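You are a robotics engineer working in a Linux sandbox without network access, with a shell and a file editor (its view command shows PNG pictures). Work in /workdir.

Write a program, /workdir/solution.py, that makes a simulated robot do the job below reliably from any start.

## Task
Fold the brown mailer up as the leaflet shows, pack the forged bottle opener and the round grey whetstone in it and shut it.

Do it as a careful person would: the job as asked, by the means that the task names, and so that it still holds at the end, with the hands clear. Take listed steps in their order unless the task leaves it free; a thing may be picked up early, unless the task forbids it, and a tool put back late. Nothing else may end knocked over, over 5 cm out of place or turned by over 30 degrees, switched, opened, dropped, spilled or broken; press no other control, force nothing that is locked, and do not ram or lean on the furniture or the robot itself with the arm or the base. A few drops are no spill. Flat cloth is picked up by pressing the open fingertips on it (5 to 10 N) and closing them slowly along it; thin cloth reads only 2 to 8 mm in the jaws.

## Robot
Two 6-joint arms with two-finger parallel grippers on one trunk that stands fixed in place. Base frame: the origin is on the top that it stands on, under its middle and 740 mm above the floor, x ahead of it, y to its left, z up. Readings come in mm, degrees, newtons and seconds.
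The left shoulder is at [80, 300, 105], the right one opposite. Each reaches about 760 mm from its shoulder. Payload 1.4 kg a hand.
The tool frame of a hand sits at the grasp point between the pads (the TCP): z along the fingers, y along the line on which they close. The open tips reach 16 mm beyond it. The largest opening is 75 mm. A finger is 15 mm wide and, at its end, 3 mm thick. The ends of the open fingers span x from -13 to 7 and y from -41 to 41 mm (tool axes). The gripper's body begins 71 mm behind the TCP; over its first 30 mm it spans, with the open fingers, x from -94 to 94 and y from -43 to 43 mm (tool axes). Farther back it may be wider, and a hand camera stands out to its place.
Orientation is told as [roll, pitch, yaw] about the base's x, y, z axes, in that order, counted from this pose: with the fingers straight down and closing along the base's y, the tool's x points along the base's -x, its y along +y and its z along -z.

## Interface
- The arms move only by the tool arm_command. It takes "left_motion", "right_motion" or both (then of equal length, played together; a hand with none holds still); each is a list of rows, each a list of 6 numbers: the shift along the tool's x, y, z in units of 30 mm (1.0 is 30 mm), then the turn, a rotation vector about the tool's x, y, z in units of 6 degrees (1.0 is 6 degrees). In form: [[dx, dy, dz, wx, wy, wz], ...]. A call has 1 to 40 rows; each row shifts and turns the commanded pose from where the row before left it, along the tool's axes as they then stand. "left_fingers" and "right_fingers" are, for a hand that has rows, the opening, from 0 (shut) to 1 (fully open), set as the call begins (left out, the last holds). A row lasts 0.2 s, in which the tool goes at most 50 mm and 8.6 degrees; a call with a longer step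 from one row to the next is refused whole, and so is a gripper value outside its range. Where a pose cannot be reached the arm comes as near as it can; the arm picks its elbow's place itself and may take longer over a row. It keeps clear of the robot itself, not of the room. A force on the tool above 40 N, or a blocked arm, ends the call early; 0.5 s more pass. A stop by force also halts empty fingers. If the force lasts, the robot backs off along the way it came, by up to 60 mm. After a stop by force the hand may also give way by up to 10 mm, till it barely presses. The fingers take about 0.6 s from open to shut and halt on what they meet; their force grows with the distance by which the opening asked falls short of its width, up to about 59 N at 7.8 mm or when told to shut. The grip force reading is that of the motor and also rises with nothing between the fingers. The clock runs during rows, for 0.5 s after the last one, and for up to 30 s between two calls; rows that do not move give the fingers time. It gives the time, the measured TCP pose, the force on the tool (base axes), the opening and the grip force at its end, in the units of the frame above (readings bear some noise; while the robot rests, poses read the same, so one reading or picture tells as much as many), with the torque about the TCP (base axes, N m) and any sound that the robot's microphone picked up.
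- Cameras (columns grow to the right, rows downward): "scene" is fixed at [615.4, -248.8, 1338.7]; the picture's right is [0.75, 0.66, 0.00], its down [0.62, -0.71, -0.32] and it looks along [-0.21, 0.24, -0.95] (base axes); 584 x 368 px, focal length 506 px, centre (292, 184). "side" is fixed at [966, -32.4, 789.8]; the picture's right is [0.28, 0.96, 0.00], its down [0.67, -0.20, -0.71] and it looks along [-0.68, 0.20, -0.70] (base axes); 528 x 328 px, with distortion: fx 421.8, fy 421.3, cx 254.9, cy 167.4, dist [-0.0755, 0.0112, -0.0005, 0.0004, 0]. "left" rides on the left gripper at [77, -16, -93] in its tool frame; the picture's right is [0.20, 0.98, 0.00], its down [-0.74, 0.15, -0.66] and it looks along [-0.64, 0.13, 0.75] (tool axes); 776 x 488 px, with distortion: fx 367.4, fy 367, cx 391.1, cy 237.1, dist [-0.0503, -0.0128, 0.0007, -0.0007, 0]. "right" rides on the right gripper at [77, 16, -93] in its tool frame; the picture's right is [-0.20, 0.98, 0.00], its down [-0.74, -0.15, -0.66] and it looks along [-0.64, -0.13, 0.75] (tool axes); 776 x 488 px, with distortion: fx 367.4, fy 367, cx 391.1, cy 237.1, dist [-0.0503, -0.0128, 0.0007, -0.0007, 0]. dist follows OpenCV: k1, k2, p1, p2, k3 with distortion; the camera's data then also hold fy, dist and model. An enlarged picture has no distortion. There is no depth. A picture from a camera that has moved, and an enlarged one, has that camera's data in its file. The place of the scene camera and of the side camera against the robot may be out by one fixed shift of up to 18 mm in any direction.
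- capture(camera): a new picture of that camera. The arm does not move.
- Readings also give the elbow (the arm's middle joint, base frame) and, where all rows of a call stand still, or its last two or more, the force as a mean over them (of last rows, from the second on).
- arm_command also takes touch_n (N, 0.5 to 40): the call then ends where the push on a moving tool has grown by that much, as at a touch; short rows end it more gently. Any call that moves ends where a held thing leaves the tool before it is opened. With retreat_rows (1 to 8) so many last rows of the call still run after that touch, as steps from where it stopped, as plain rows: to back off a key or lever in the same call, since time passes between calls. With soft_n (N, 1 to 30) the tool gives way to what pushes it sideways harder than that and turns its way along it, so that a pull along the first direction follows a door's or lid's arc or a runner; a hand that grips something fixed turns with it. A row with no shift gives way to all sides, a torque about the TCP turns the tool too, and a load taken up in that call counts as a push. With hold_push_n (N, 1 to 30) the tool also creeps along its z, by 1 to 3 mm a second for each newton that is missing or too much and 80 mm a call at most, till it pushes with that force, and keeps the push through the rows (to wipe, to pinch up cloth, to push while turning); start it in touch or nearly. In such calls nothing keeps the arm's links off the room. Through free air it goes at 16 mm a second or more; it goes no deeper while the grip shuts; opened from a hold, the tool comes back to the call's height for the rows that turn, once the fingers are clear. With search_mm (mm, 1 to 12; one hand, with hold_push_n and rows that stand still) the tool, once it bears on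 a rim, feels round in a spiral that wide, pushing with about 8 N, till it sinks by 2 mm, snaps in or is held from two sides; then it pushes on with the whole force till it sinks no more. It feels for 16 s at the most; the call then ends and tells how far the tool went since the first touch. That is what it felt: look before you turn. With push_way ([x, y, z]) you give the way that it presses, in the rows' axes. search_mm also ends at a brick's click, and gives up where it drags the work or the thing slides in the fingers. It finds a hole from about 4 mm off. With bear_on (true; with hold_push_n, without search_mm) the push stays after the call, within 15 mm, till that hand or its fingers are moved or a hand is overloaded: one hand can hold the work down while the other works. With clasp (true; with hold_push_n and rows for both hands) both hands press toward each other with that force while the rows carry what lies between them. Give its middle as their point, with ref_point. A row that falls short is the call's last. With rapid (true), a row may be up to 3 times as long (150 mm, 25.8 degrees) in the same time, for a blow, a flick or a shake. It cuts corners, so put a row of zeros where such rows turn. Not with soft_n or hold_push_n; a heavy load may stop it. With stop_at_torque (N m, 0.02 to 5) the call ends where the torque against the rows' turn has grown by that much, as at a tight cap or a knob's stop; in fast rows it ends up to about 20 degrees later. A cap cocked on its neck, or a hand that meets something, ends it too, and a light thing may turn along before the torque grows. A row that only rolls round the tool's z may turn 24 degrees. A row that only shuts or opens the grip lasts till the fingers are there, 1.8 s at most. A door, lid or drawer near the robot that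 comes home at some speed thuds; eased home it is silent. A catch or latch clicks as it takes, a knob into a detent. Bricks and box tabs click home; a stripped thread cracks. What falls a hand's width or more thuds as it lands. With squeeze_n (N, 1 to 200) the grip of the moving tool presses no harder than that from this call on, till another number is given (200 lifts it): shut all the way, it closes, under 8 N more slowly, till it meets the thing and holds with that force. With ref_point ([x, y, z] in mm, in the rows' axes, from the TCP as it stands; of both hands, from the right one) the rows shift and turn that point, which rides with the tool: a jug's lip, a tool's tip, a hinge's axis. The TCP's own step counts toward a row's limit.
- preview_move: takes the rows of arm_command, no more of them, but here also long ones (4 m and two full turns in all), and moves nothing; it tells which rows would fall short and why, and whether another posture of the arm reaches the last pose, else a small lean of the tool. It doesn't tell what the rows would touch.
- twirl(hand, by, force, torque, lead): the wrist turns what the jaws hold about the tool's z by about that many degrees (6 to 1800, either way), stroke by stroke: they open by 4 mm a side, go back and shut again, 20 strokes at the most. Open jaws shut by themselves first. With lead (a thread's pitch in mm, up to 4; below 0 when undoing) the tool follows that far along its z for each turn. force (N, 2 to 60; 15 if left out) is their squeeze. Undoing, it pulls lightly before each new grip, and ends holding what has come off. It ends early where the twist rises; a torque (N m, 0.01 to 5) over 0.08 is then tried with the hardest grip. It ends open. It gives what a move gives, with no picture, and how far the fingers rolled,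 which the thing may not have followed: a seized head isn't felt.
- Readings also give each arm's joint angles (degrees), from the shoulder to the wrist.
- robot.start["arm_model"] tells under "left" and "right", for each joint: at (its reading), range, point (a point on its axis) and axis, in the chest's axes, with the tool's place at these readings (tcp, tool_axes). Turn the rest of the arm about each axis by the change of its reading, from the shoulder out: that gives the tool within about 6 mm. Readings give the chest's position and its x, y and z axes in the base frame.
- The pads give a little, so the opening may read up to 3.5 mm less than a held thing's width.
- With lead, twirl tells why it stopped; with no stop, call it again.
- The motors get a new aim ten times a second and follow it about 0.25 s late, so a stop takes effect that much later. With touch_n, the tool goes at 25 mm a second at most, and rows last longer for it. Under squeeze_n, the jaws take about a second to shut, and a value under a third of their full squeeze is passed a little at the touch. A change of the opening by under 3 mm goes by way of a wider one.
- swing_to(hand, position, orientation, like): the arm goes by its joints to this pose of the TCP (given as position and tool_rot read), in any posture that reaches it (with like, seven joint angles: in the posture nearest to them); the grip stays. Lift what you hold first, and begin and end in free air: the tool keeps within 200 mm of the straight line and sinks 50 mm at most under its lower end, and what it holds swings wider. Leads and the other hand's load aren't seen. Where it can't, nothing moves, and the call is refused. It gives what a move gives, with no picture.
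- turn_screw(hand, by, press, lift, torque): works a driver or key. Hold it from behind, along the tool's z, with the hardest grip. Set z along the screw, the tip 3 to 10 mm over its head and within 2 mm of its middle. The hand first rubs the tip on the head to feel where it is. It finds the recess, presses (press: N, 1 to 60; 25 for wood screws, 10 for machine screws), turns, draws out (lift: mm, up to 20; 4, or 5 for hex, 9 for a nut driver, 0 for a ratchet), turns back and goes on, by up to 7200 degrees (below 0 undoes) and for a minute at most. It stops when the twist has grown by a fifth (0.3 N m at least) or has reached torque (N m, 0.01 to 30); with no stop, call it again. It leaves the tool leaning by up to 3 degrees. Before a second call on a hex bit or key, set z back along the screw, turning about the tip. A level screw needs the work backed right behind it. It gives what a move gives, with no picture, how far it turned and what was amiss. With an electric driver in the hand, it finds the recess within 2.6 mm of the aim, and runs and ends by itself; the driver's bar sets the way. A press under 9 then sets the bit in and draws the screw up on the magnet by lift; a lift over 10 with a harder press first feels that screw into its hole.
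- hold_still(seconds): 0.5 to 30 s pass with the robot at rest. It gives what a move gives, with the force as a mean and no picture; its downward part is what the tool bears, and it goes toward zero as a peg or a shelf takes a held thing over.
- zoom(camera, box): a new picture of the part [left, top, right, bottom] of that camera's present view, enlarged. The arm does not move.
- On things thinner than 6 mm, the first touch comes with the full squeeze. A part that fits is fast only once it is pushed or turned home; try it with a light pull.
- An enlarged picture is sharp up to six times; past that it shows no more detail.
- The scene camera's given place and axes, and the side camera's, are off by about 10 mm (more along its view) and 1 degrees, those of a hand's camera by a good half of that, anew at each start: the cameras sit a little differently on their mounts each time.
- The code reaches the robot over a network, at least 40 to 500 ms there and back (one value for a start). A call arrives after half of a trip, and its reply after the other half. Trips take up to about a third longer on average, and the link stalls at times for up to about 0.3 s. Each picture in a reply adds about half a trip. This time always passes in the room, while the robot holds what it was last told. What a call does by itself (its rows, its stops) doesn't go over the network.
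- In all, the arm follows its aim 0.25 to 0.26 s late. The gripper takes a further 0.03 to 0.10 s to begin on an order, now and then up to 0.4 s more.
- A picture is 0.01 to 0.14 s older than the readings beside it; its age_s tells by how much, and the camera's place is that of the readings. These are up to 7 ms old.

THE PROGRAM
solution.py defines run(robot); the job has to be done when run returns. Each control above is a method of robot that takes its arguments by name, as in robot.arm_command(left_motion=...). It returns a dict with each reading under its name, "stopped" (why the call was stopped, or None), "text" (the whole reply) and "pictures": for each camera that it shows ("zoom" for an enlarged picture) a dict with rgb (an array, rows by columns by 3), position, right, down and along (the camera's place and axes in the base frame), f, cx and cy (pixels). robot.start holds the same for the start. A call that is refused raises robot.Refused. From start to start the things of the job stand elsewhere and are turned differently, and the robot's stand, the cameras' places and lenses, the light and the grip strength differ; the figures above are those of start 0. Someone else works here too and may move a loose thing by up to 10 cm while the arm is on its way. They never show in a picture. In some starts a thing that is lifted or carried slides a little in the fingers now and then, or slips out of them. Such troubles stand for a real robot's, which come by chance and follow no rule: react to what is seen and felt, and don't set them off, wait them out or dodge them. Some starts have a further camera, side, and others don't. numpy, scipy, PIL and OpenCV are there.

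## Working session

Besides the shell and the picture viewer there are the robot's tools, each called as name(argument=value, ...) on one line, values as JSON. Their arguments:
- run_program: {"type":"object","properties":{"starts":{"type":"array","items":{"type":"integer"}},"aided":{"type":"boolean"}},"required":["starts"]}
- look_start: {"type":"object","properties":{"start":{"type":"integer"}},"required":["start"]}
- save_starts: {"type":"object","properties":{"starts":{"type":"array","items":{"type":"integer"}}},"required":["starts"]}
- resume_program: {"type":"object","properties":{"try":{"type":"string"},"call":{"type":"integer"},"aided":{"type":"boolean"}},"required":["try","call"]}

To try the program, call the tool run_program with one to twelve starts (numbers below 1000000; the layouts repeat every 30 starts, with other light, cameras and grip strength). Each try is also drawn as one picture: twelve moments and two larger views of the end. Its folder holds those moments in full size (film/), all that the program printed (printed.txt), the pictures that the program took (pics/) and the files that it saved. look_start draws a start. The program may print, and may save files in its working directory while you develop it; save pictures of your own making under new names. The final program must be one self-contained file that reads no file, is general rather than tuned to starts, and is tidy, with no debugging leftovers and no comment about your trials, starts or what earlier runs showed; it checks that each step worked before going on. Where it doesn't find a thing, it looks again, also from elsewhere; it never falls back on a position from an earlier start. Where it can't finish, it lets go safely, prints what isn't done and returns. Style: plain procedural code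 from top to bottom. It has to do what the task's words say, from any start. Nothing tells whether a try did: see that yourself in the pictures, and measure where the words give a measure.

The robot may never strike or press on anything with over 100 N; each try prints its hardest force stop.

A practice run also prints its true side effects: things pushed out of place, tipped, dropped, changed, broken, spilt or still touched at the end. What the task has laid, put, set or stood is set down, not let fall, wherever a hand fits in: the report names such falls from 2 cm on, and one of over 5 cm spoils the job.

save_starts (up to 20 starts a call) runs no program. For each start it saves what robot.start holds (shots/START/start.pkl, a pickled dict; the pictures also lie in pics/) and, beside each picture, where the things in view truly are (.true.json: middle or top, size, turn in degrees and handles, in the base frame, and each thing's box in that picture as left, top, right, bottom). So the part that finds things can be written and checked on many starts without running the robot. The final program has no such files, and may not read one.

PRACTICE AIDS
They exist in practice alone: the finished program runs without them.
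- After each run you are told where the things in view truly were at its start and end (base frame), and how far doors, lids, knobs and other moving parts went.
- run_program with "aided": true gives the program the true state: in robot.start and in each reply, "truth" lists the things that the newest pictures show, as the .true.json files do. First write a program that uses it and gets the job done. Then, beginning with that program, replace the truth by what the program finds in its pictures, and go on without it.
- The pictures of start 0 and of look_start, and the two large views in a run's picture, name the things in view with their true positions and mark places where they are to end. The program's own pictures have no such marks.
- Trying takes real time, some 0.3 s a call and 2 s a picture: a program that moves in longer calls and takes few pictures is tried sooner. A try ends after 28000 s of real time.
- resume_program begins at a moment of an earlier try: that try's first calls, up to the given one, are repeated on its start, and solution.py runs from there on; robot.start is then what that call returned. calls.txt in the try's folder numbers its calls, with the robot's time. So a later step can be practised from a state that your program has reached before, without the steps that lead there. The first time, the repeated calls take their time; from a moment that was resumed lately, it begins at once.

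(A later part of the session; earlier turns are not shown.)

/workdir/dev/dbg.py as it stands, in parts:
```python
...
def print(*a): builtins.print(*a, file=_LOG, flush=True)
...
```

```bash
cd /workdir; cat dev/sim.py; cat dev/e12.py dev/e15.py; cat dev/clear.py dev/dry.py dev/selfc.py
```

```text
"""My own rough replica (measured sizes, guessed card law) for checking motions: sim.py [x y yaw] [fold=deg ...]"""
import sys,os,time,pickle,numpy as np,cv2,mujoco
from scipy.spatial.transform import Rotation as Ro
from scipy.spatial import ConvexHull
os.chdir('/workdir/tmp'); G={}
exec(compile(open(os.environ.get('SOL','/workdir/solution.py')).read(),'solution','exec'),G)
PANELS,NAMES,SIDE,FINGER,forward,inverse=[G[k] for k in('PANELS','NAMES','SIDE','FINGER','forward','inverse')]
sys.path.insert(0,'/workdir/dev'); import selfc; MARGIN=selfc.make(G)
R0=np.diag([-1.,1,-1]); MU=float(os.environ.get('MU',1.2)); KC=float(os.environ.get('KC',.7))
def f(v): return ' '.join('%.6g'%x for x in np.ravel(v))
def bx(x0,x1,y0,y1,z0,z1): return np.array([(x,y,z) for x in(x0,x1) for y in(y0,y1) for z in(z0,z1)],float)
def cyl(a,b,r,n=10):
    a,b=np.array(a,float),np.array(b,float); d=(b-a)/np.linalg.norm(b-a); u=np.cross(d,[.3,.5,.8]); u/=np.linalg.norm(u); v=np.cross(d,u)
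    return np.array([p+r*(np.cos(t)*u+np.sin(t)*v) for p in(a,b) for t in np.arange(n)*2*np.pi/n])
GEO={}; assets=[]
def geom(name,P,col,extra=''):
    GEO[name]=(P,col); assets.append(f'<mesh name="{name}" vertex="{f(P/1000)}"/>'); return f'<geom name="{name}" type="mesh" mesh="{name}" {extra}/>'
def inert(m,p=(0,0,0),i=1e-3): return f'<inertial mass="{m}" pos="{f(p)}" diaginertia="{i} {i} {i}"/>'
def arm(h):
    s=SIDE[h]; c=(90,90,100) if s>0 else (110,90,70); E=f'contype="{2 if s>0 else 4}" conaffinity="{13 if s>0 else 11}" priority="1" friction="{MU} .005 .0001"'
    fl=np.radians([.33,.75,.5,.33,.5,.5])*[80,80,80,10,10,10]; dm=[5,5,5,1,1,1]
    J=lambda i,ax:f'<joint name="{h}{i}" axis="{f(ax)}" damping="{dm[i]}" frictionloss="{fl[i]}" armature="{.03 if i<3 else .005}" solreffriction=".004 1" solimpfriction=".99 .999 .001"/>'
    fo=252.24*np.array([-np.sin(np.radians(13.76)),0,np.cos(np.radians(13.76))]); fing=''
    for sd in(-1,1):
        S=G['finger_points'](0,sd); gs=''.join(geom(f'{h} finger{sd} {i}',np.r_[S[i],S[i+1]],c,E) for i in range(len(S)-1))+geom(f'{h} finger{sd} root',bx(-85,10,0,sd*26,-71,-57),c,E)
        fing+=f'<body name="{h}f{sd}" gravcomp="1">{inert(.07,i=1e-4)}<joint name="{h}f{sd}" type="slide" axis="0 {sd} 0" range="0 .0375" damping="30" armature=".3" solreflimit=".004 1"/>{gs}</body>'
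    hand=geom(h+' rail',bx(-94,10,-43,43,-92,-71),c,E)+geom(h+' motor',cyl((-44,0,-90),(-44,0,-195),30),c,E)+geom(h+' camera',bx(70,104,-16*s-17,-16*s+17,-122,-86),c,E)+geom(h+' stalk',cyl((-20,0,-122),(80,-16*s,-112),9,6),c,E)
    return f'''<body gravcomp="1" pos="{f([.06,.3*s,.105])}">{inert(.5)}{J(0,(0,0,-s))}{geom(h+' base',cyl((0,0,-100),(0,0,35),50),c,'contype="0" conaffinity="9"')}
<body gravcomp="1" pos=".02 0 0">{inert(1.4,(0,0,.13),.01)}{J(1,(0,1,0))}{geom(h+' upper',cyl((0,0,0),(0,0,290),40),(200,200,200),E)}
<body gravcomp="1" pos="0 0 .264">{inert(1,fo/2000,.006)}{J(2,(0,1,0))}{geom(h+' fore',cyl((-50,0,0),fo*1.1,33),(200,200,200),E)}
<body gravcomp="1" pos="{f(fo/1000)}">{inert(.45,(0,0,.05))}{J(3,(0,1,0))}{geom(h+' wrist',cyl((0,0,-20),(0,0,74),36),c,E)}{geom(h+' wrist motor',cyl((-100,0,74),(30,0,74),30),c,E)}
<body gravcomp="1" pos="0 0 .074">{inert(.35)}{J(4,(-s,0,0))}
<body gravcomp="1">{inert(.1)}{J(5,(0,0,-s))}<body name="{h}" gravcomp="1" pos=".0441 0 .1659">{inert(.6,(-.03,0,-.1))}{hand}{fing}</body></body></body></body></body></body></body>'''
def panel(n,origin):
    par,(px,py),(dx,dy),out=PANELS[n]; o=np.array([px,py,1.5]) if par else np.array([0,0,1.5]); out=np.array(out,float)
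    P=np.array([(x,y,z) for x,y in out for z in(0,3)])-o; a=ConvexHull(out).volume
    j=f'<joint name="{n}" axis="{dy} {-dx} 0" stiffness="{KC*hl(n)/1000}" damping="{.06*KC*hl(n)/1000}" armature="2e-5" frictionloss="{.13*KC*hl(n)/1000}" range="-12 140" solreffriction=".004 1" solimpfriction=".99 .999 .001" solreflimit=".004 1"/>' if par else '<freejoint name="box"/>'
    col=(215,165,110) if n[:3] in('bas','lid','out') else (225,140,90) if 'ear' in n or 'wing' in n else (195,170,120)
    return f'<body name="{n}" pos="{f((o-origin)/1000)}">{j}{geom(n,P,col,f"""mass="{a*5e-7}" contype="1" conaffinity="15" """)}'+''.join(panel(k,o) for k in NAMES if PANELS[k][0]==n)+'</body>'
def hl(n): return {'fro':190,'bac':190,'lid':175,'tuc':165,'out':105,'top':99,'inn':98,'win':92}[n[:3]] if 'ear' not in n else 53
THINGS=[('opener',bx(-66,66,-9,9,-8.5,8.5),(50,50,50)),('stone',cyl((0,0,-8.5),(0,0,8.5),27.5,14),(170,170,170))]
body=arm('left')+arm('right')+panel('base',np.zeros(3))+''.join(f'<body name="{n}" pos="{-.3} {.2*i-.1} .009"><freejoint name="{n}"/>{geom(n,P,c,"""mass=".1" contype="1" conaffinity="15" """)}</body>' for i,(n,P,c) in enumerate(THINGS))
post=geom('post',cyl((10,0,4),(10,0,25),55),(60,60,90),'contype="8" conaffinity="7"')+geom('pole',cyl((10,0,25),(10,0,700),16),(60,60,90),'contype="8" conaffinity="7"')
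act=''.join(f'<position name="{h}{i}" joint="{h}{i}" kp="{80 if i<3 else 10}"/>' for h in SIDE for i in range(6))+''.join(f'<position name="{h}f" joint="{h}f1" kp="30000" forcerange="-100 100"/>' for h in SIDE)
ex=''.join(f'<exclude body1="{a}" body2="{b}"/>' for t in'+-' for a,b in(('outer'+t,'inner'+t),('base','inner'+t)))
m=mujoco.MjModel.from_xml_string(f'''<mujoco><option timestep=".002" integrator="implicitfast" cone="elliptic" impratio="10"/><default><geom friction=".45 .005 .0001" solref=".004 1" solimp=".95 .99 .001"/></default>
<asset>{''.join(assets)}</asset><worldbody><geom name="table" type="plane" size="2 2 .1" contype="8" conaffinity="7"/>{post}{body}</worldbody><contact>{ex}</contact>
<equality>{''.join(f'<joint joint1="{h}f1" joint2="{h}f-1" solref=".004 1" solimp=".99 .999 .001"/>' for h in SIDE)}</equality><actuator>{act}</actuator></mujoco>''')
d=mujoco.MjData(m); QA={h:[m.joint(f'{h}{i}').qposadr[0] for i in range(6)] for h in SIDE}; HI=[m.joint(n).qposadr[0] for n in NAMES[1:]]
FACES={}
for n,(P,c) in GEO.items():
    H=ConvexHull(P); F={}
    for s_,e in zip(H.simplices,H.equations): F.setdefault(tuple(np.round(e,3)),set()).update(s_)
    FACES[n]=[(np.array(e[:3]),list(i)) for e,i in F.items()]
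def render(eye,at,size=(560,400),span=420,label=''):
    eye,at=np.array(eye,float),np.array(at,float); a=at-eye; D=np.linalg.norm(a); a/=D; r=np.cross(a,[0,0,1]); r/=np.linalg.norm(r); M=np.stack([r,np.cross(a,r),a]); W,H=size; fo=W*D/span
    im=np.full((H,W,3),235,np.uint8); Z=np.zeros((H,W))
    for n,(P,c) in GEO.items():
        b=m.geom(n).bodyid[0]; R=d.xmat[b].reshape(3,3); Q=(P@R.T+d.xpos[b]*1000-eye)@M.T
        if Q[:,2].min()<50: continue
        U=Q[:,:2]/Q[:,2:]*fo+[W/2,H/2]
        for nn,i in FACES[n]:
            N=M@R@nn; k=N@Q[i[0]]
            if k>=0: continue
            x0,y0=np.maximum(U[i].min(0).astype(int)-1,0); x1,y1=np.minimum(U[i].max(0).astype(int)+2,[W,H])
            if x1<=x0 or y1<=y0: continue
            mk=np.zeros((y1-y0,x1-x0),np.uint8); hull=cv2.convexHull(np.round((U[i]-[x0,y0])*16).astype(np.int32)); cv2.fillConvexPoly(mk,hull,1,8,4); cv2.polylines(mk,[hull],True,2,1,8,4)
            iz=np.minimum((N[0]*(np.arange(x0,x1)-W/2)[None]/fo+N[1]*(np.arange(y0,y1)-H/2)[:,None]/fo+N[2])/k,1/Q[i,2].min())
            ok=(mk>0)&(iz>Z[y0:y1,x0:x1]); Z[y0:y1,x0:x1][ok]=iz[ok]; sh=.65+.35*abs((R@nn)@[.3,.4,.87])
            im[y0:y1,x0:x1][ok]=(np.array(c[::-1])*sh*np.where(mk[ok]==2,.6,1)[:,None]).astype(np.uint8)
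    cv2.putText(im,label,(4,16),0,.5,(0,0,200),1); return im
class Sim:
    class Refused(Exception): pass
    def __init__(s,box,folds={}):
        s.cmd={}; s.open={h:.0375 for h in SIDE}; s.sq={h:59 for h in SIDE}; f0=np.array([folds.get(n,0.) for n in NAMES[1:]]); s.rest=np.maximum(f0-7,0); s.shots=[]; s.latched={}; s.hits={}
        for h in SIDE:
            q=np.array([0,24.8,75,80,90,0.]); d.qpos[QA[h]]=np.radians(q-[0,0,0,0,90,0]); s.cmd[h]=forward(h,q)
            for sd in(1,-1): d.joint(f'{h}f{sd}').qpos=.0375
        s.q={h:d.qpos[QA[h]].copy() for h in SIDE}; d.qpos[HI]=np.radians(f0)
        d.joint('box').qpos=[box[0]/1000,box[1]/1000,.0015,np.cos(np.radians(box[2]/2)),0,0,np.sin(np.radians(box[2]/2))]; mujoco.mj_forward(m,d); s.start=s.reply()
    def folds(s): return dict(zip(NAMES[1:],np.degrees(d.qpos[HI])))
    def box(s): R=d.body('base').xmat.reshape(3,3); return np.r_[d.body('base').xpos[:2]*1000,np.degrees(np.arctan2(R[1,0],R[0,0]))],np.degrees(np.arccos(min(R[2,2],1)))
    def reply(s):
        r={'time':d.time,'stopped':None,'text':'','pictures':{}}
        for h in SIDE:
            r[h+'_position']=d.body(h).xpos*1000; r[h+'_tool_rot']=Ro.from_matrix(d.body(h).xmat.reshape(3,3)@R0).as_euler('xyz',degrees=True)
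            r[h+'_joint angles']=np.insert(np.degrees(d.qpos[QA[h]])+[0,0,0,0,90,0],2,0); r[h+'_width']=round(max(d.joint(h+'f1').qpos[0]*2000,0),1); r[h+'_grip_force']=0
        b,t=s.box(); F=s.folds()
        r['truth']=[{'name':'brown mailer','centre':[*b[:2],round(d.body('base').xpos[2]*1000)],'yaw':b[2],'tilt':round(t)}]+[{'name':k,'now':F[v]} for k,v in G['TN'].items()]
        return r
    def tick(s,goal):
        for h in SIDE:
            s.q[h]+=(goal[h]-s.q[h])*.12; i=m.actuator(h+'0').id; d.ctrl[i:i+6]=s.q[h]; a=m.actuator(h+'f'); c=d.ctrl[a.id] if d.time else .0375
            d.ctrl[a.id]=c+np.clip((s.open[h] or -.004)-c,-.0012,.0012); a.forcerange=[-2*s.sq[h],100]
        th=np.degrees(d.qpos[HI]); want=.62*(th-18); s.rest=np.maximum(s.rest,want-5); s.rest+=np.maximum(want-s.rest,0)*.02/1.5
        for t in'+-':
            ii=[NAMES.index(k+t)-1 for k in('outer','top','inner')]; P=d.body('inner'+t); e=d.body('base').xmat.reshape(3,3).T@(P.xpos+P.xmat.reshape(3,3)@[float(t+'.0564'),0,0]-d.body('base').xpos)*1000
            if t not in s.latched and abs(e[0])>89 and abs(e[0])<96 and e[2]<4.5 and th[ii[2]]>40:
                s.latched[t]=ii; G['print']('   SIM click',t)
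                for i in ii: m.joint(NAMES[i+1]).stiffness=5
        for ii in s.latched.values(): s.rest[ii]=90
        m.qpos_spring[HI]=np.radians(s.rest); mujoco.mj_step(m,d,10)
        for i,c in enumerate(d.contact):
            a,b=m.geom(c.geom1).name,m.geom(c.geom2).name; ra,rb=a.startswith(('left','right')),b.startswith(('left','right'))
            if ra or rb:
                if not ra: a,b=b,a
                F=np.zeros(6); mujoco.mj_contactForce(m,d,i,F)
                if F[0]>.05: k=(a,b); s.hits[k]=max(s.hits.get(k,0),F[0])
    def run(s,T):
        goal={h:np.radians(inverse(h,*s.cmd[h])[0]-[0,0,0,0,90,0]) for h in SIDE}; old=getattr(s,'goal',goal); n=int(round(T/.02))
        for i in range(n): s.tick({h:old[h]+(goal[h]-old[h])*min((i+1)/10,1) for h in SIDE})
        s.goal=goal
    def arm_command(s,**k):
        s.hits={}; s.run(.2); worst=(99,'')
        for h in SIDE:
            if h+'_fingers' in k: s.open[h]=k[h+'_fingers']*.0375
            if 'squeeze_n' in k and h+'_motion' in k: s.sq[h]=min(k['squeeze_n'],59)
        for i in range(len(k.get('left_motion') or k['right_motion'])):
            for h in SIDE:
                if h+'_motion' in k: r=np.array(k[h+'_motion'][i]); p,R=s.cmd[h]; s.cmd[h]=(p+R@r[:3]*30,R@Ro.from_rotvec(np.radians(r[3:]*6)).as_matrix())
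            s.run(.2); worst=min(worst,MARGIN(*[inverse(h,*s.cmd[h])[0] for h in SIDE]))
        if worst[0]<15: G['print']('   SIM SELF %.0f %s'%worst)
        s.run(.7 if 'squeeze_n' not in k else 2)
        bad={f'{a}/{b}':round(float(v),1) for(a,b),v in s.hits.items() if 'finger' not in a or b.startswith(('left','right','po')) or (b=='table' and a[-1]!='0') or os.environ.get('ALL')}
        if bad: G['print']('   SIM HIT',bad)
        return s.reply()
    def hold_still(s,seconds): s.run(seconds); return s.reply()
    def capture(s,camera): s.run(.2); return {'text':''}
    def shot(s,label,eye=(250,-600,450),at=(0,0,50),span=480):
        b,_=s.box(); B=G['spin']((0,0,1),b[2]); c=np.r_[b[:2],0]; s.shots.append(render(c+B@eye,c+B@at,span=span,label=str(label)))
def look(h,loose=None,**k):
    G['call']('capture',camera=h); st=G['state']; st['belief'][:3]=S.box()[0]+rng.normal(0,NOISE,3)*[1,1,.3]; F=S.folds()
    st['folds']={**st['folds'],**{n:F[n]+rng.normal(0,NOISE*2) for n in loose or {}}}; return {'good':200,'share':.8}
if __name__=='__main__':
    a=[x for x in sys.argv[1:] if '=' not in x]; NOISE=float(os.environ.get('NOISE',0)); rng=np.random.default_rng(int(os.environ.get('SEED',0)))
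    F={}
    for x in sys.argv[1:]:
        if '=' in x: k,v=x.split('='); F.update({n:float(v) for n in NAMES if n==k or n[:-1]==k.replace('_',' ') or n==k.replace('_',' ')})
    S=Sim([float(x) for x in a],F); G.update(look=look,picture=lambda c:None,find_blank=lambda *a:(S.box()[0],.8),find_mount=lambda h:True,shot=S.shot,BLOB=None,SIM=S,dump=lambda:0); t=time.time(); G['run'](S)
    print(open('log.txt').read(),'sim %.0f s, real %.0f s'%(d.time,time.time()-t))
    if S.shots:
        c=3 if len(S.shots)<=9 else 4; I=S.shots+[S.shots[0]*0]*(-len(S.shots)%c); cv2.imwrite('s.png',np.vstack([np.hstack(I[i:i+c]) for i in range(0,len(I),c)]))
def trial():
    if not BLOB:
        state['belief'][:3]=true_box(); state['spread'][:3,:3]=np.diag([3,3,1])**2
        rise(); place_mailer(); mark('placed')
    if 1: swing({'left':[ALOFT]})
    prise('right',['back'],np.array([110,52.5,0]),Y,55.5,X,20,50,100); mark('back')
    prise('right',['front'],np.array([40,-52.5,0]),-Y,58.6,X,10,28,68); mark('front')
def once(hand,names,crease,out,length,camera,tilt,start,push,squeeze,push2,peak=15,first=False,span=70.5):
    flat, axis, loose = leaning(camera, tilt, camera), np.cross(out, UP), {}
    side = -np.sign(flat[:, 1] @ out); inset=span-length
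    def rolled(roll, opening, back=0, force=0):
        axes = spin(axis, roll) @ flat
        return pose(crease - inset * out + (CARD - 1) * UP - back * axes[:, 2], axes, TIP + side * opening / 2 * Y, -force * UP)
    if first: travel({hand: [rolled(start, 75, 70), rolled(start, 75, 25)]}, {hand: 75}); look(hand)
    move(hand, [rolled(start, 75, 25), rolled(start, 75, 8)], step=10); look(hand)
    move(hand, [rolled(start, 75), rolled(start, 75, 0, push)], step=5)
    def tips():
        return [round(float(hand_pose(hand,TIP+k*side*width(hand)/2*Y)[0][2]),1) for k in (1,-1)]
    o=[tips()]
    move(hand, [rolled(start, span, 0, push)], 50, rest=6, squeeze_n=squeeze); o+=[width(hand),state['reply'][hand+'_grip_force']]
    move(hand, [rolled(start, span, 0, push2)], rest=2); o+=[width(hand),state['reply'][hand+'_grip_force'],tips()]
    move(hand, [rolled(peak*0.8-2.6, span-1, 0, push2)], turn=3, rest=1); o+=[width(hand),'=> %.0f'%true_folds()[names[0]]]
    print('TRY',names[0],(start,push,squeeze,push2),*o)
    move(hand, [rolled(0, span, 0, 10)], turn=4)
    move(hand, [rolled(0, 75, 0, 10)], 75, rest=1, squeeze_n=200)
    move(hand, [rolled(0, 75, -1, 3), rolled(0, 75, 25)], step=10); doubt(2,1)
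def trial():
    state['belief'][:3]=true_box(); state['spread'][:3,:3]=np.diag([3,3,1])**2
    rise(); place_mailer(); swing({'left':[ALOFT]}); mark('placed')
    P=[(-2.6,18,11,18),(-4.5,18,11,18),(-3.5,10,11,22),(-3.5,24,16,24),(-1.5,18,11,18),(-3.5,20,8,20)]
    for i,p in enumerate(P): once('right',['back'],np.array([110,52.5,0]),Y,55.5,X,20,*p,first=i==0)
    travel({'right':[pose([100,0,80],leaning(X,15,X))]})
    for i,p in enumerate(P): once('right',['front'],np.array([40,-52.5,0]),-Y,58.6,X,10,*p,peak=12,first=i==0)
"""clearance between the hand and the panels"""
exec(''.join(open(f'/workdir/dev/{p}.py').read() for p in('model','fit','arm','see','job')))
np.set_printoptions(precision=1,suppress=True,linewidth=220)
state['folds']={}; state['belief']=np.r_[BENCH,np.zeros(12)]
def _box(x0,x1,y0,y1,z0,z1,d=5):
    g=np.stack(np.meshgrid(*[np.linspace(a,b,max(int((b-a)/d)+1,2)) for a,b in((x0,x1),(y0,y1),(z0,z1))]),-1).reshape(-1,3)
    return g[np.any(np.isclose(g,[x0,y0,z0])|np.isclose(g,[x1,y1,z1]),1)]
_C={}
def hand_points(hand,w):
    if (hand,w) in _C: return _C[hand,w]
    F=np.array(FINGER+[(-71,-85,10,0,26)],float); P={}; s=SIDE[hand]
    for sd in(-1,1):
        pts=[]
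        for z in np.r_[np.arange(16,-20,-2.),np.arange(-20,-72,-4.)]:
            x0,x1,y0,y1=[np.interp(-z,-F[:,0],F[:,k]) for k in(1,2,3,4)]; q=_box(x0,x1,y0,y1,z,z,2.5 if z>-20 else 4); q=np.unique(q,axis=0)
            q=q[np.isclose(q[:,0],x0)|np.isclose(q[:,0],x1)|np.isclose(q[:,1],y0)|np.isclose(q[:,1],y1)]; q[:,1]=sd*(q[:,1]+w/2); pts.append(q)
        P['f%+d'%sd]=np.vstack(pts)
    P['rail']=_box(-94,10,-43,43,-92,-71); P['motor']=_box(-72,-16,-28,28,-195,-92,7); P['cam']=np.r_[_box(70,104,-16*s-17,-16*s+17,-122,-86),_box(-20,70,-8*s-10,-8*s+10,-126,-108,7)]
    _C[hand,w]=P; return P
def pdist(name,q):
    a=np.array(PANELS[name][3],float); e=np.roll(a,-1,0)-a; d=q[:,None,:2]-a; t=np.clip(np.sum(d*e,-1)/np.sum(e*e,1),0,1)
    r=np.linalg.norm(d-t[...,None]*e,axis=-1).min(1)*~inside(name,q[:,:2]); return np.hypot(r,np.maximum(abs(q[:,2]-1.5)-1.5,0))
def clearance(hand,wp,w,folds,names=NAMES,far=12):
    place,axes,point,_=wp; T,S=panel_frames(folds); out={}
    for k,P in hand_points(hand,w).items():
        Q=(P-point)@axes.T+place
        if Q[:,2].min()<far: out[k,'table']=Q[:,2].min()
        for n in names:
            i=NAMES.index(n); q=(Q-S[i])@T[i]; q=q[abs(q[:,2]-1.5)<far]
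            if len(q):
                d=pdist(n,q).min()
                if d<far: out[k,n]=d
    return out
def show(c): return ' '.join('%s/%s=%.0f'%(*k,v) for k,v in sorted(c.items(),key=lambda t:t[1]))
import sys,pickle,json,glob,os,numpy as np
from scipy.spatial.transform import Rotation as Ro
R0=np.diag([-1.,1,-1]); SIDE=('left','right')
os.chdir('/workdir/tmp'); g={}
exec(open('/workdir/solution.py').read(),g)
class Mock:
    class Refused(Exception): pass
    def __init__(s,i):
        s.start=pickle.load(open(f'/workdir/shots/{i}/start.pkl','rb')); T={}
        for f in glob.glob(f'/workdir/shots/{i}/pics/*.true.json'):
            for t in json.load(open(f))['things']: T[t['name']]=t
        s.start['truth']=list(T.values()); s.t=0; s.w={h:75. for h in SIDE}; s.n=0
    def rep(s):
        r=dict(s.start); r['time']=round(s.t,1); r['text']=''; r['stopped']=None
        if g['BLOB']: r['truth']=[]
        for h in SIDE:
            q=g['state']['goal'][h]; p,R=g['forward'](h,q)
            r[h+'_position']=p; r[h+'_tool_rot']=Ro.from_matrix(R@R0).as_euler('xyz',degrees=True).tolist(); r[h+'_joint angles']=np.insert(q,2,0); r[h+'_width']=s.w[h]
        return r
    def arm_command(s,**k):
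        for h in SIDE:
            if h+'_fingers' in k: s.w[h]=k[h+'_fingers']*75
        s.t+=0.9+0.2*len(k.get('left_motion') or k.get('right_motion'))
        return s.rep()
    def hold_still(s,seconds): s.t+=seconds; return s.rep()
    def capture(s,camera): s.n+=1; return dict(s.rep(),pictures=s.start['pictures'])
    def zoom(s,camera,box): s.n+=1; return dict(s.rep(),pictures={'zoom':s.start['pictures'][camera]})
m=Mock(int(sys.argv[1])); g['look']=lambda h,*a,**k:m.capture(h); g['find_mount']=lambda h:True
g['run'](m); t=open('log.txt').read(); print(t[t.index('Traceback'):] if 'Traceback' in t else 'dry ok',m.t,'s',m.n,'pictures')
"""margin to the controller's own-body check, from a capsule fit to previews"""
import pickle,numpy as np
def make(G):
    about,SIDE,UPPER,FORE,WRIST,TOOL,FB=[G[k] for k in('about','SIDE','UPPER','FORE','WRIST','TOOL','FORE_BEND')]
    x=pickle.load(open('/workdir/tmp/caps.pkl','rb')); N='base plate link1 upper fore wrist wmotor motor railA railB fingA fingB cam stalk post pole'.split(); Lk=[0,0,1,2,3,4,4,6,6,6,6,6,6,6,-1,-1]
    hand=N[5:14]; mov=N[4:14]
    PB=[((h,a),(h,b)) for h in SIDE for a in hand for b in N[:4]]+[((h,a),(h,b)) for h in SIDE for a in mov for b in N[14:]]+[(('right',a),('left',b)) for a in mov for b in mov]
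    ix=lambda k:N.index(k[1])+(16 if k[0]=='right' else 0); I=np.array([[ix(a),ix(b)] for a,b in PB]); r=np.r_[x[:,6],x[:,6]]
    def ends(hand,q):
        s,q=SIDE[hand],np.radians(q); a,b,c=q[1],q[1]+q[2]-FB,q[1]+q[2]+q[3]; sw=about(2,-s*q[0]); o=np.array([60,300*s,105.]); sh=o+sw@[20,0,0]
        Ra,Rb,Rc=sw@about(1,a),sw@about(1,b),sw@about(1,c); el=sh+Ra[:,2]*UPPER; w1=el+Rb[:,2]*FORE; w2=w1+Rc[:,2]*WRIST; Ry=Rc@about(0,-s*(q[4]-np.pi/2)); Rt=Ry@about(2,-s*q[5]); M=np.diag([1,-s,1.])
        F=[(o,M),(o,sw@M),(sh,Ra@M),(w1,Rb@M),(w2,Rc@M),(w2,Ry@M),(w2+Rt@TOOL,Rt@M),(np.zeros(3),M)]
        return np.array([[F[l][0]+F[l][1]@p[k:k+3] for k in(0,3)] for l,p in zip(Lk,x)])
    def margin(ql,qr):
        E=np.r_[ends('left',ql),ends('right',qr)]; a,b,c,d=E[I[:,0],0],E[I[:,0],1],E[I[:,1],0],E[I[:,1],1]
        u,v,w=b-a,d-c,a-c; A,B,C,D,Ee=[np.sum(p*q,-1) for p,q in((u,u),(u,v),(v,v),(u,w),(v,w))]
        s=np.clip((B*Ee-C*D)/(A*C-B*B+1e-9),0,1); t=np.clip((B*s+Ee)/(C+1e-9),0,1); s=np.clip((B*t-D)/(A+1e-9),0,1)
        m=np.linalg.norm(w+s[:,None]*u-t[:,None]*v,axis=-1)-r[I[:,0]]-r[I[:,1]]; i=m.argmin()
        return m[i],'%s %s/%s %s'%(*PB[i][0],*PB[i][1])
    return margin
```

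```bash
cd /workdir; ls runs; ls start0/pics; ls; cat dev/e7.py dev/e8.py dev/e9.py | head -150
```

```text
003_start23
004_start2
005_start10
006_start2
007_start2
008_start17
009_start17
010_start17
011_start17
012_start3
013_start3
014_start3
015_start3
016_start3
017_start3
018_start3
019_start3
020_start3
021_start3
022_start10
022_start13
022_start2
023_start26
023_start28
024_start28
025_start26
025_start28
026_start28
027_start26
027_start28
028_start26
028_start28
029_start17
029_start21
029_start26
029_start28
000_left.json
000_left.png
000_right.json
000_right.png
000_scene.json
000_scene.png
000_side.json
000_side.png
dev
pics
runs
shots
solution.py
start0
tmp
def trial():
    h='left'; V=pointing((0,0,-1),(-1,0,0)); X=np.array([1,0,0])
    def fr(t): print(t,'t%.0f'%state['reply']['time'],hand_pose(h)[0],true_box(),'front',true_folds()['front'])
    state['belief'][:3]=true_box()+[-1,0,1]
    g='right'; H=pointing((0.7,0,-1),(0,-1,0)); H=max([pointing((0.7,0,-1),(k,0,0)) for k in(1,-1)],key=lambda R:solve(g,pose((-60,25,30),R))[2])
    travel(g,[pose((-90,60,120),H),pose((-65,60,40),H)],75); print(find_mount(g)); state['folds']=true_folds(); look(g,reaches=(40,24,12,6,4,3))
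    move(g,[pose((-60,8,15),H),pose((-60,8,2),H),pose((-60,8,2),H,push=(0,0,-18))],step=8); say('hold',g)
    p,R=hand_pose(h); move(h,[pose(p+[0,0,50],R),pose((60,-125,70),V)],75); move(h,[pose((60,-118,18),V)],0); fr('ready'); mark('ready')
    arc=lambda d,r: pose((60,-52.5-r*np.cos(np.radians(d))-4*np.sin(np.radians(d)),1.5+r*np.sin(np.radians(d))-2*np.cos(np.radians(d))),V)
    move(h,[arc(25,48),arc(40,42),arc(60,42),arc(75,42)],step=6); fr('75')
    for deg,hold in ((90,0),(90,6),(115,0),(115,6),(140,0),(140,6),(165,0),(165,6),(165,25)):
        move(h,[arc(d,42) for d in np.arange(75,deg+1,10)]+[arc(deg,42)],step=10); fr((deg,hold))
        if hold: call('hold_still',seconds=hold)
        move(h,[arc(d,42) for d in np.arange(deg,70,-15)]+[pose((60,-112,36),V)],step=15); fr('   free')
        if hold: call('hold_still',seconds=4); fr('   free')
    call('hold_still',seconds=30); fr('   free'); state['folds']=true_folds(); look(h,{'front':3}); look(g,{'front':3})
def trial():
    h='left'; V=pointing((0,0,-1),(-1,0,0)); X=np.array([1,0,0])
    def fr(t):
        p=hand_pose(h)[0]; q=joints_now(h); dq=state['goal'][h]+state['extra'][h]-q; F=box_frame()[1].T@np.linalg.lstsq(np.degrees(jacobian(h,q,TIP)[:3]).T[:5]/STIFFNESS[:5,None],np.radians(dq)[:5],rcond=None)[0]
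        print(t,'t%.0f'%state['reply']['time'],p,'F',F,true_box(),'front %.1f'%true_folds()['front'])
    state['belief'][:3]=true_box()
    p,R=hand_pose(h); BLOB and move(h,[pose(p,R),pose(p+[0,0,50],R)]); travel(h,[pose((70,-125,70),V)],75); shot(0)
    g='right'; H=pointing((0.55,0,-1),(-1,0,0))
    state['belief'][:3]=true_box()
    travel(g,[pose((-130,80,120),H),pose((-95,75,40),H)],75); print(find_mount(g)); state['folds']=true_folds(); doubt(2,1); look(g,reaches=(40,24,12,6,4,3))
    move(g,[pose((-80,75,15),H),pose((-80,75,2),H),pose((-80,75,2),H,push=(0,0,-18))],step=8); say('hold',g); shot(1)
    state['belief'][:3]=true_box(); look(h); move(h,[pose((60,-120,10),V)],0); fr('ready'); mark('ready')
    def arc(d,r,f=0):
        c,s=np.cos(np.radians(d)),np.sin(np.radians(d)); return pose((60,-52.5-r*c-4*s,1.5+r*s-2*c),V,push=(0,f*s,f*c))
    for deg,hold in ((90,6),(115,6),(140,0),(140,6),(165,6),(165,25)):
        state['belief'][:3]=true_box()
        move(h,[pose((60,-102,10),V),pose((60,-85,20),V,push=(0,2,1))]+[arc(d,32 if d<100 else 42,2.5) for d in list(np.arange(75,deg,10))+[deg]],step=10); fr((deg,hold))
        if true_folds()['front']<60: return
        if hold: call('hold_still',seconds=hold); shot(deg); fr('   held')
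        move(h,[arc(d,42) for d in np.arange(deg-10,70,-15)]+[pose((60,-115,25),V)],step=15); fr('   free')
    call('hold_still',seconds=30); fr('   free'); state['belief'][:3]=true_box(); state['folds']=true_folds(); look(h,{'front':3}); look(g,{'front':3})
def trial():
    h='left'; g='right'; V=pointing((0,0,-1),(-1,0,0)); X=np.array([1,0,0])
    def fr(t):
        p=hand_pose(h)[0]; q=joints_now(h); dq=state['goal'][h]+state['extra'][h]-q; F=box_frame()[1].T@np.linalg.lstsq(np.degrees(jacobian(h,q,TIP)[:3]).T[:5]/STIFFNESS[:5,None],np.radians(dq)[:5],rcond=None)[0]
        print(t,'t%.0f'%state['reply']['time'],p,'F',F,'w',width(h),true_box(),'front %.1f'%true_folds()['front'])
    def arc(d,r,f=0):
        c,s=np.cos(np.radians(d)),np.sin(np.radians(d)); return pose((40,-52.5-r*c-4*s,1.5+r*s-2*c),V,push=(0,f*s,f*c))
    for deg,hold in ((140,5),(160,5),(178,5)):
        state['belief'][:3]=true_box()
        move(h,[pose((40,-100,42),V)]+[arc(d,46,2+d/60) for d in list(np.arange(75,deg,10))+[deg]],step=10); fr((deg,hold))
        call('hold_still',seconds=hold)
        move(h,[arc(d,48) for d in np.arange(deg-10,70,-15)]+[pose((40,-100,45),V)],step=15); fr('   free')
    for deg in (75,60,45):
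        state['belief'][:3]=true_box()
        move(h,[pose((40,-90,75),V),pose((40,-15,75),V),pose((40,-25,45),V)]+[pose((40,-52.5-48*np.cos(np.radians(d))+4,1.5+48*np.sin(np.radians(d))),V,push=(0,-1,0)) for d in np.arange(105,deg-1,-15)],step=12); fr(('back',deg))
        call('hold_still',seconds=4)
        move(h,[pose((40,-35,50),V),pose((40,-35,75),V)]); fr('   free')
```

View /workdir/start0/pics/000_side.png

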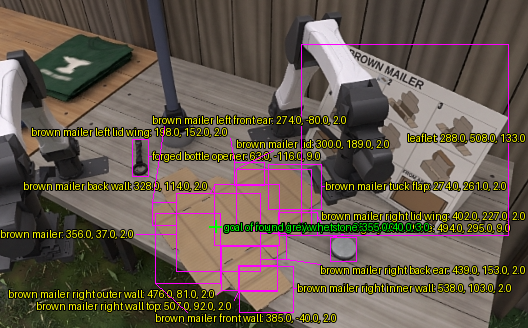

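```bash
cd /workdir; ls tmp | head -100; ls runs/003_start23 runs/003_start23/pics runs/004_start2/pics | head -60
```

```text
a1.py
b.png
blank_raw.png
c1.py
caps.pkl
f1.py
f2.py
f3.py
g.py
k.py
lay.pkl
lay.png
lay.py
log.pkl
log.txt
m0.png
m1.png
m2.png
m3.png
mark_hover.pkl
mark_rolled.pkl
mont.py
o.py
o1.py
piv.py
s.png
t0.png
t1.png
top.py
tr.py
v1.py
z.png
runs/003_start23:
calls.txt
film
film.png
pics
printed.txt
solution.py

runs/003_start23/pics:
000_left.json
000_left.png
000_right.json
000_right.png
000_scene.json
000_scene.png
000_side.json
000_side.png
001_zoom.json
001_zoom.png
002_zoom.json
002_zoom.png
003_zoom.json
003_zoom.png
004_zoom.json
004_zoom.png
005_zoom.json
005_zoom.png
006_zoom.json
006_zoom.png
007_side.json
007_side.png

runs/004_start2/pics:
000_left.json
000_left.png
000_right.json
000_right.png
000_scene.json
000_scene.png
000_side.json
000_side.png
006_left.json
006_left.png
007_right.json
007_right.png
008_zoom.json
008_zoom.png
009_zoom.json
009_zoom.png
010_zoom.json
010_zoom.png
014_left.json
014_left.png
015_right.json
015_right.png
016_zoom.json
016_zoom.png
017_zoom.json
017_zoom.png
022_left.json
```

```bash
cd /workdir; python3 -c "
import cv2,numpy as np
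I=[cv2.resize(cv2.imread(f'runs/003_start23/pics/00{i}_zoom.png'),(400,260)) for i in range(1,7)]
cv2.imwrite('tmp/z.png',np.vstack([np.hstack(I[:3]),np.hstack(I[3:])]))
for i in range(1,7): print(cv2.imread(f'runs/003_start23/pics/00{i}_zoom.png').shape)"
```

```text
(368, 584, 3)
(368, 584, 3)
(368, 584, 3)
(368, 584, 3)
(368, 584, 3)
(368, 584, 3)
```

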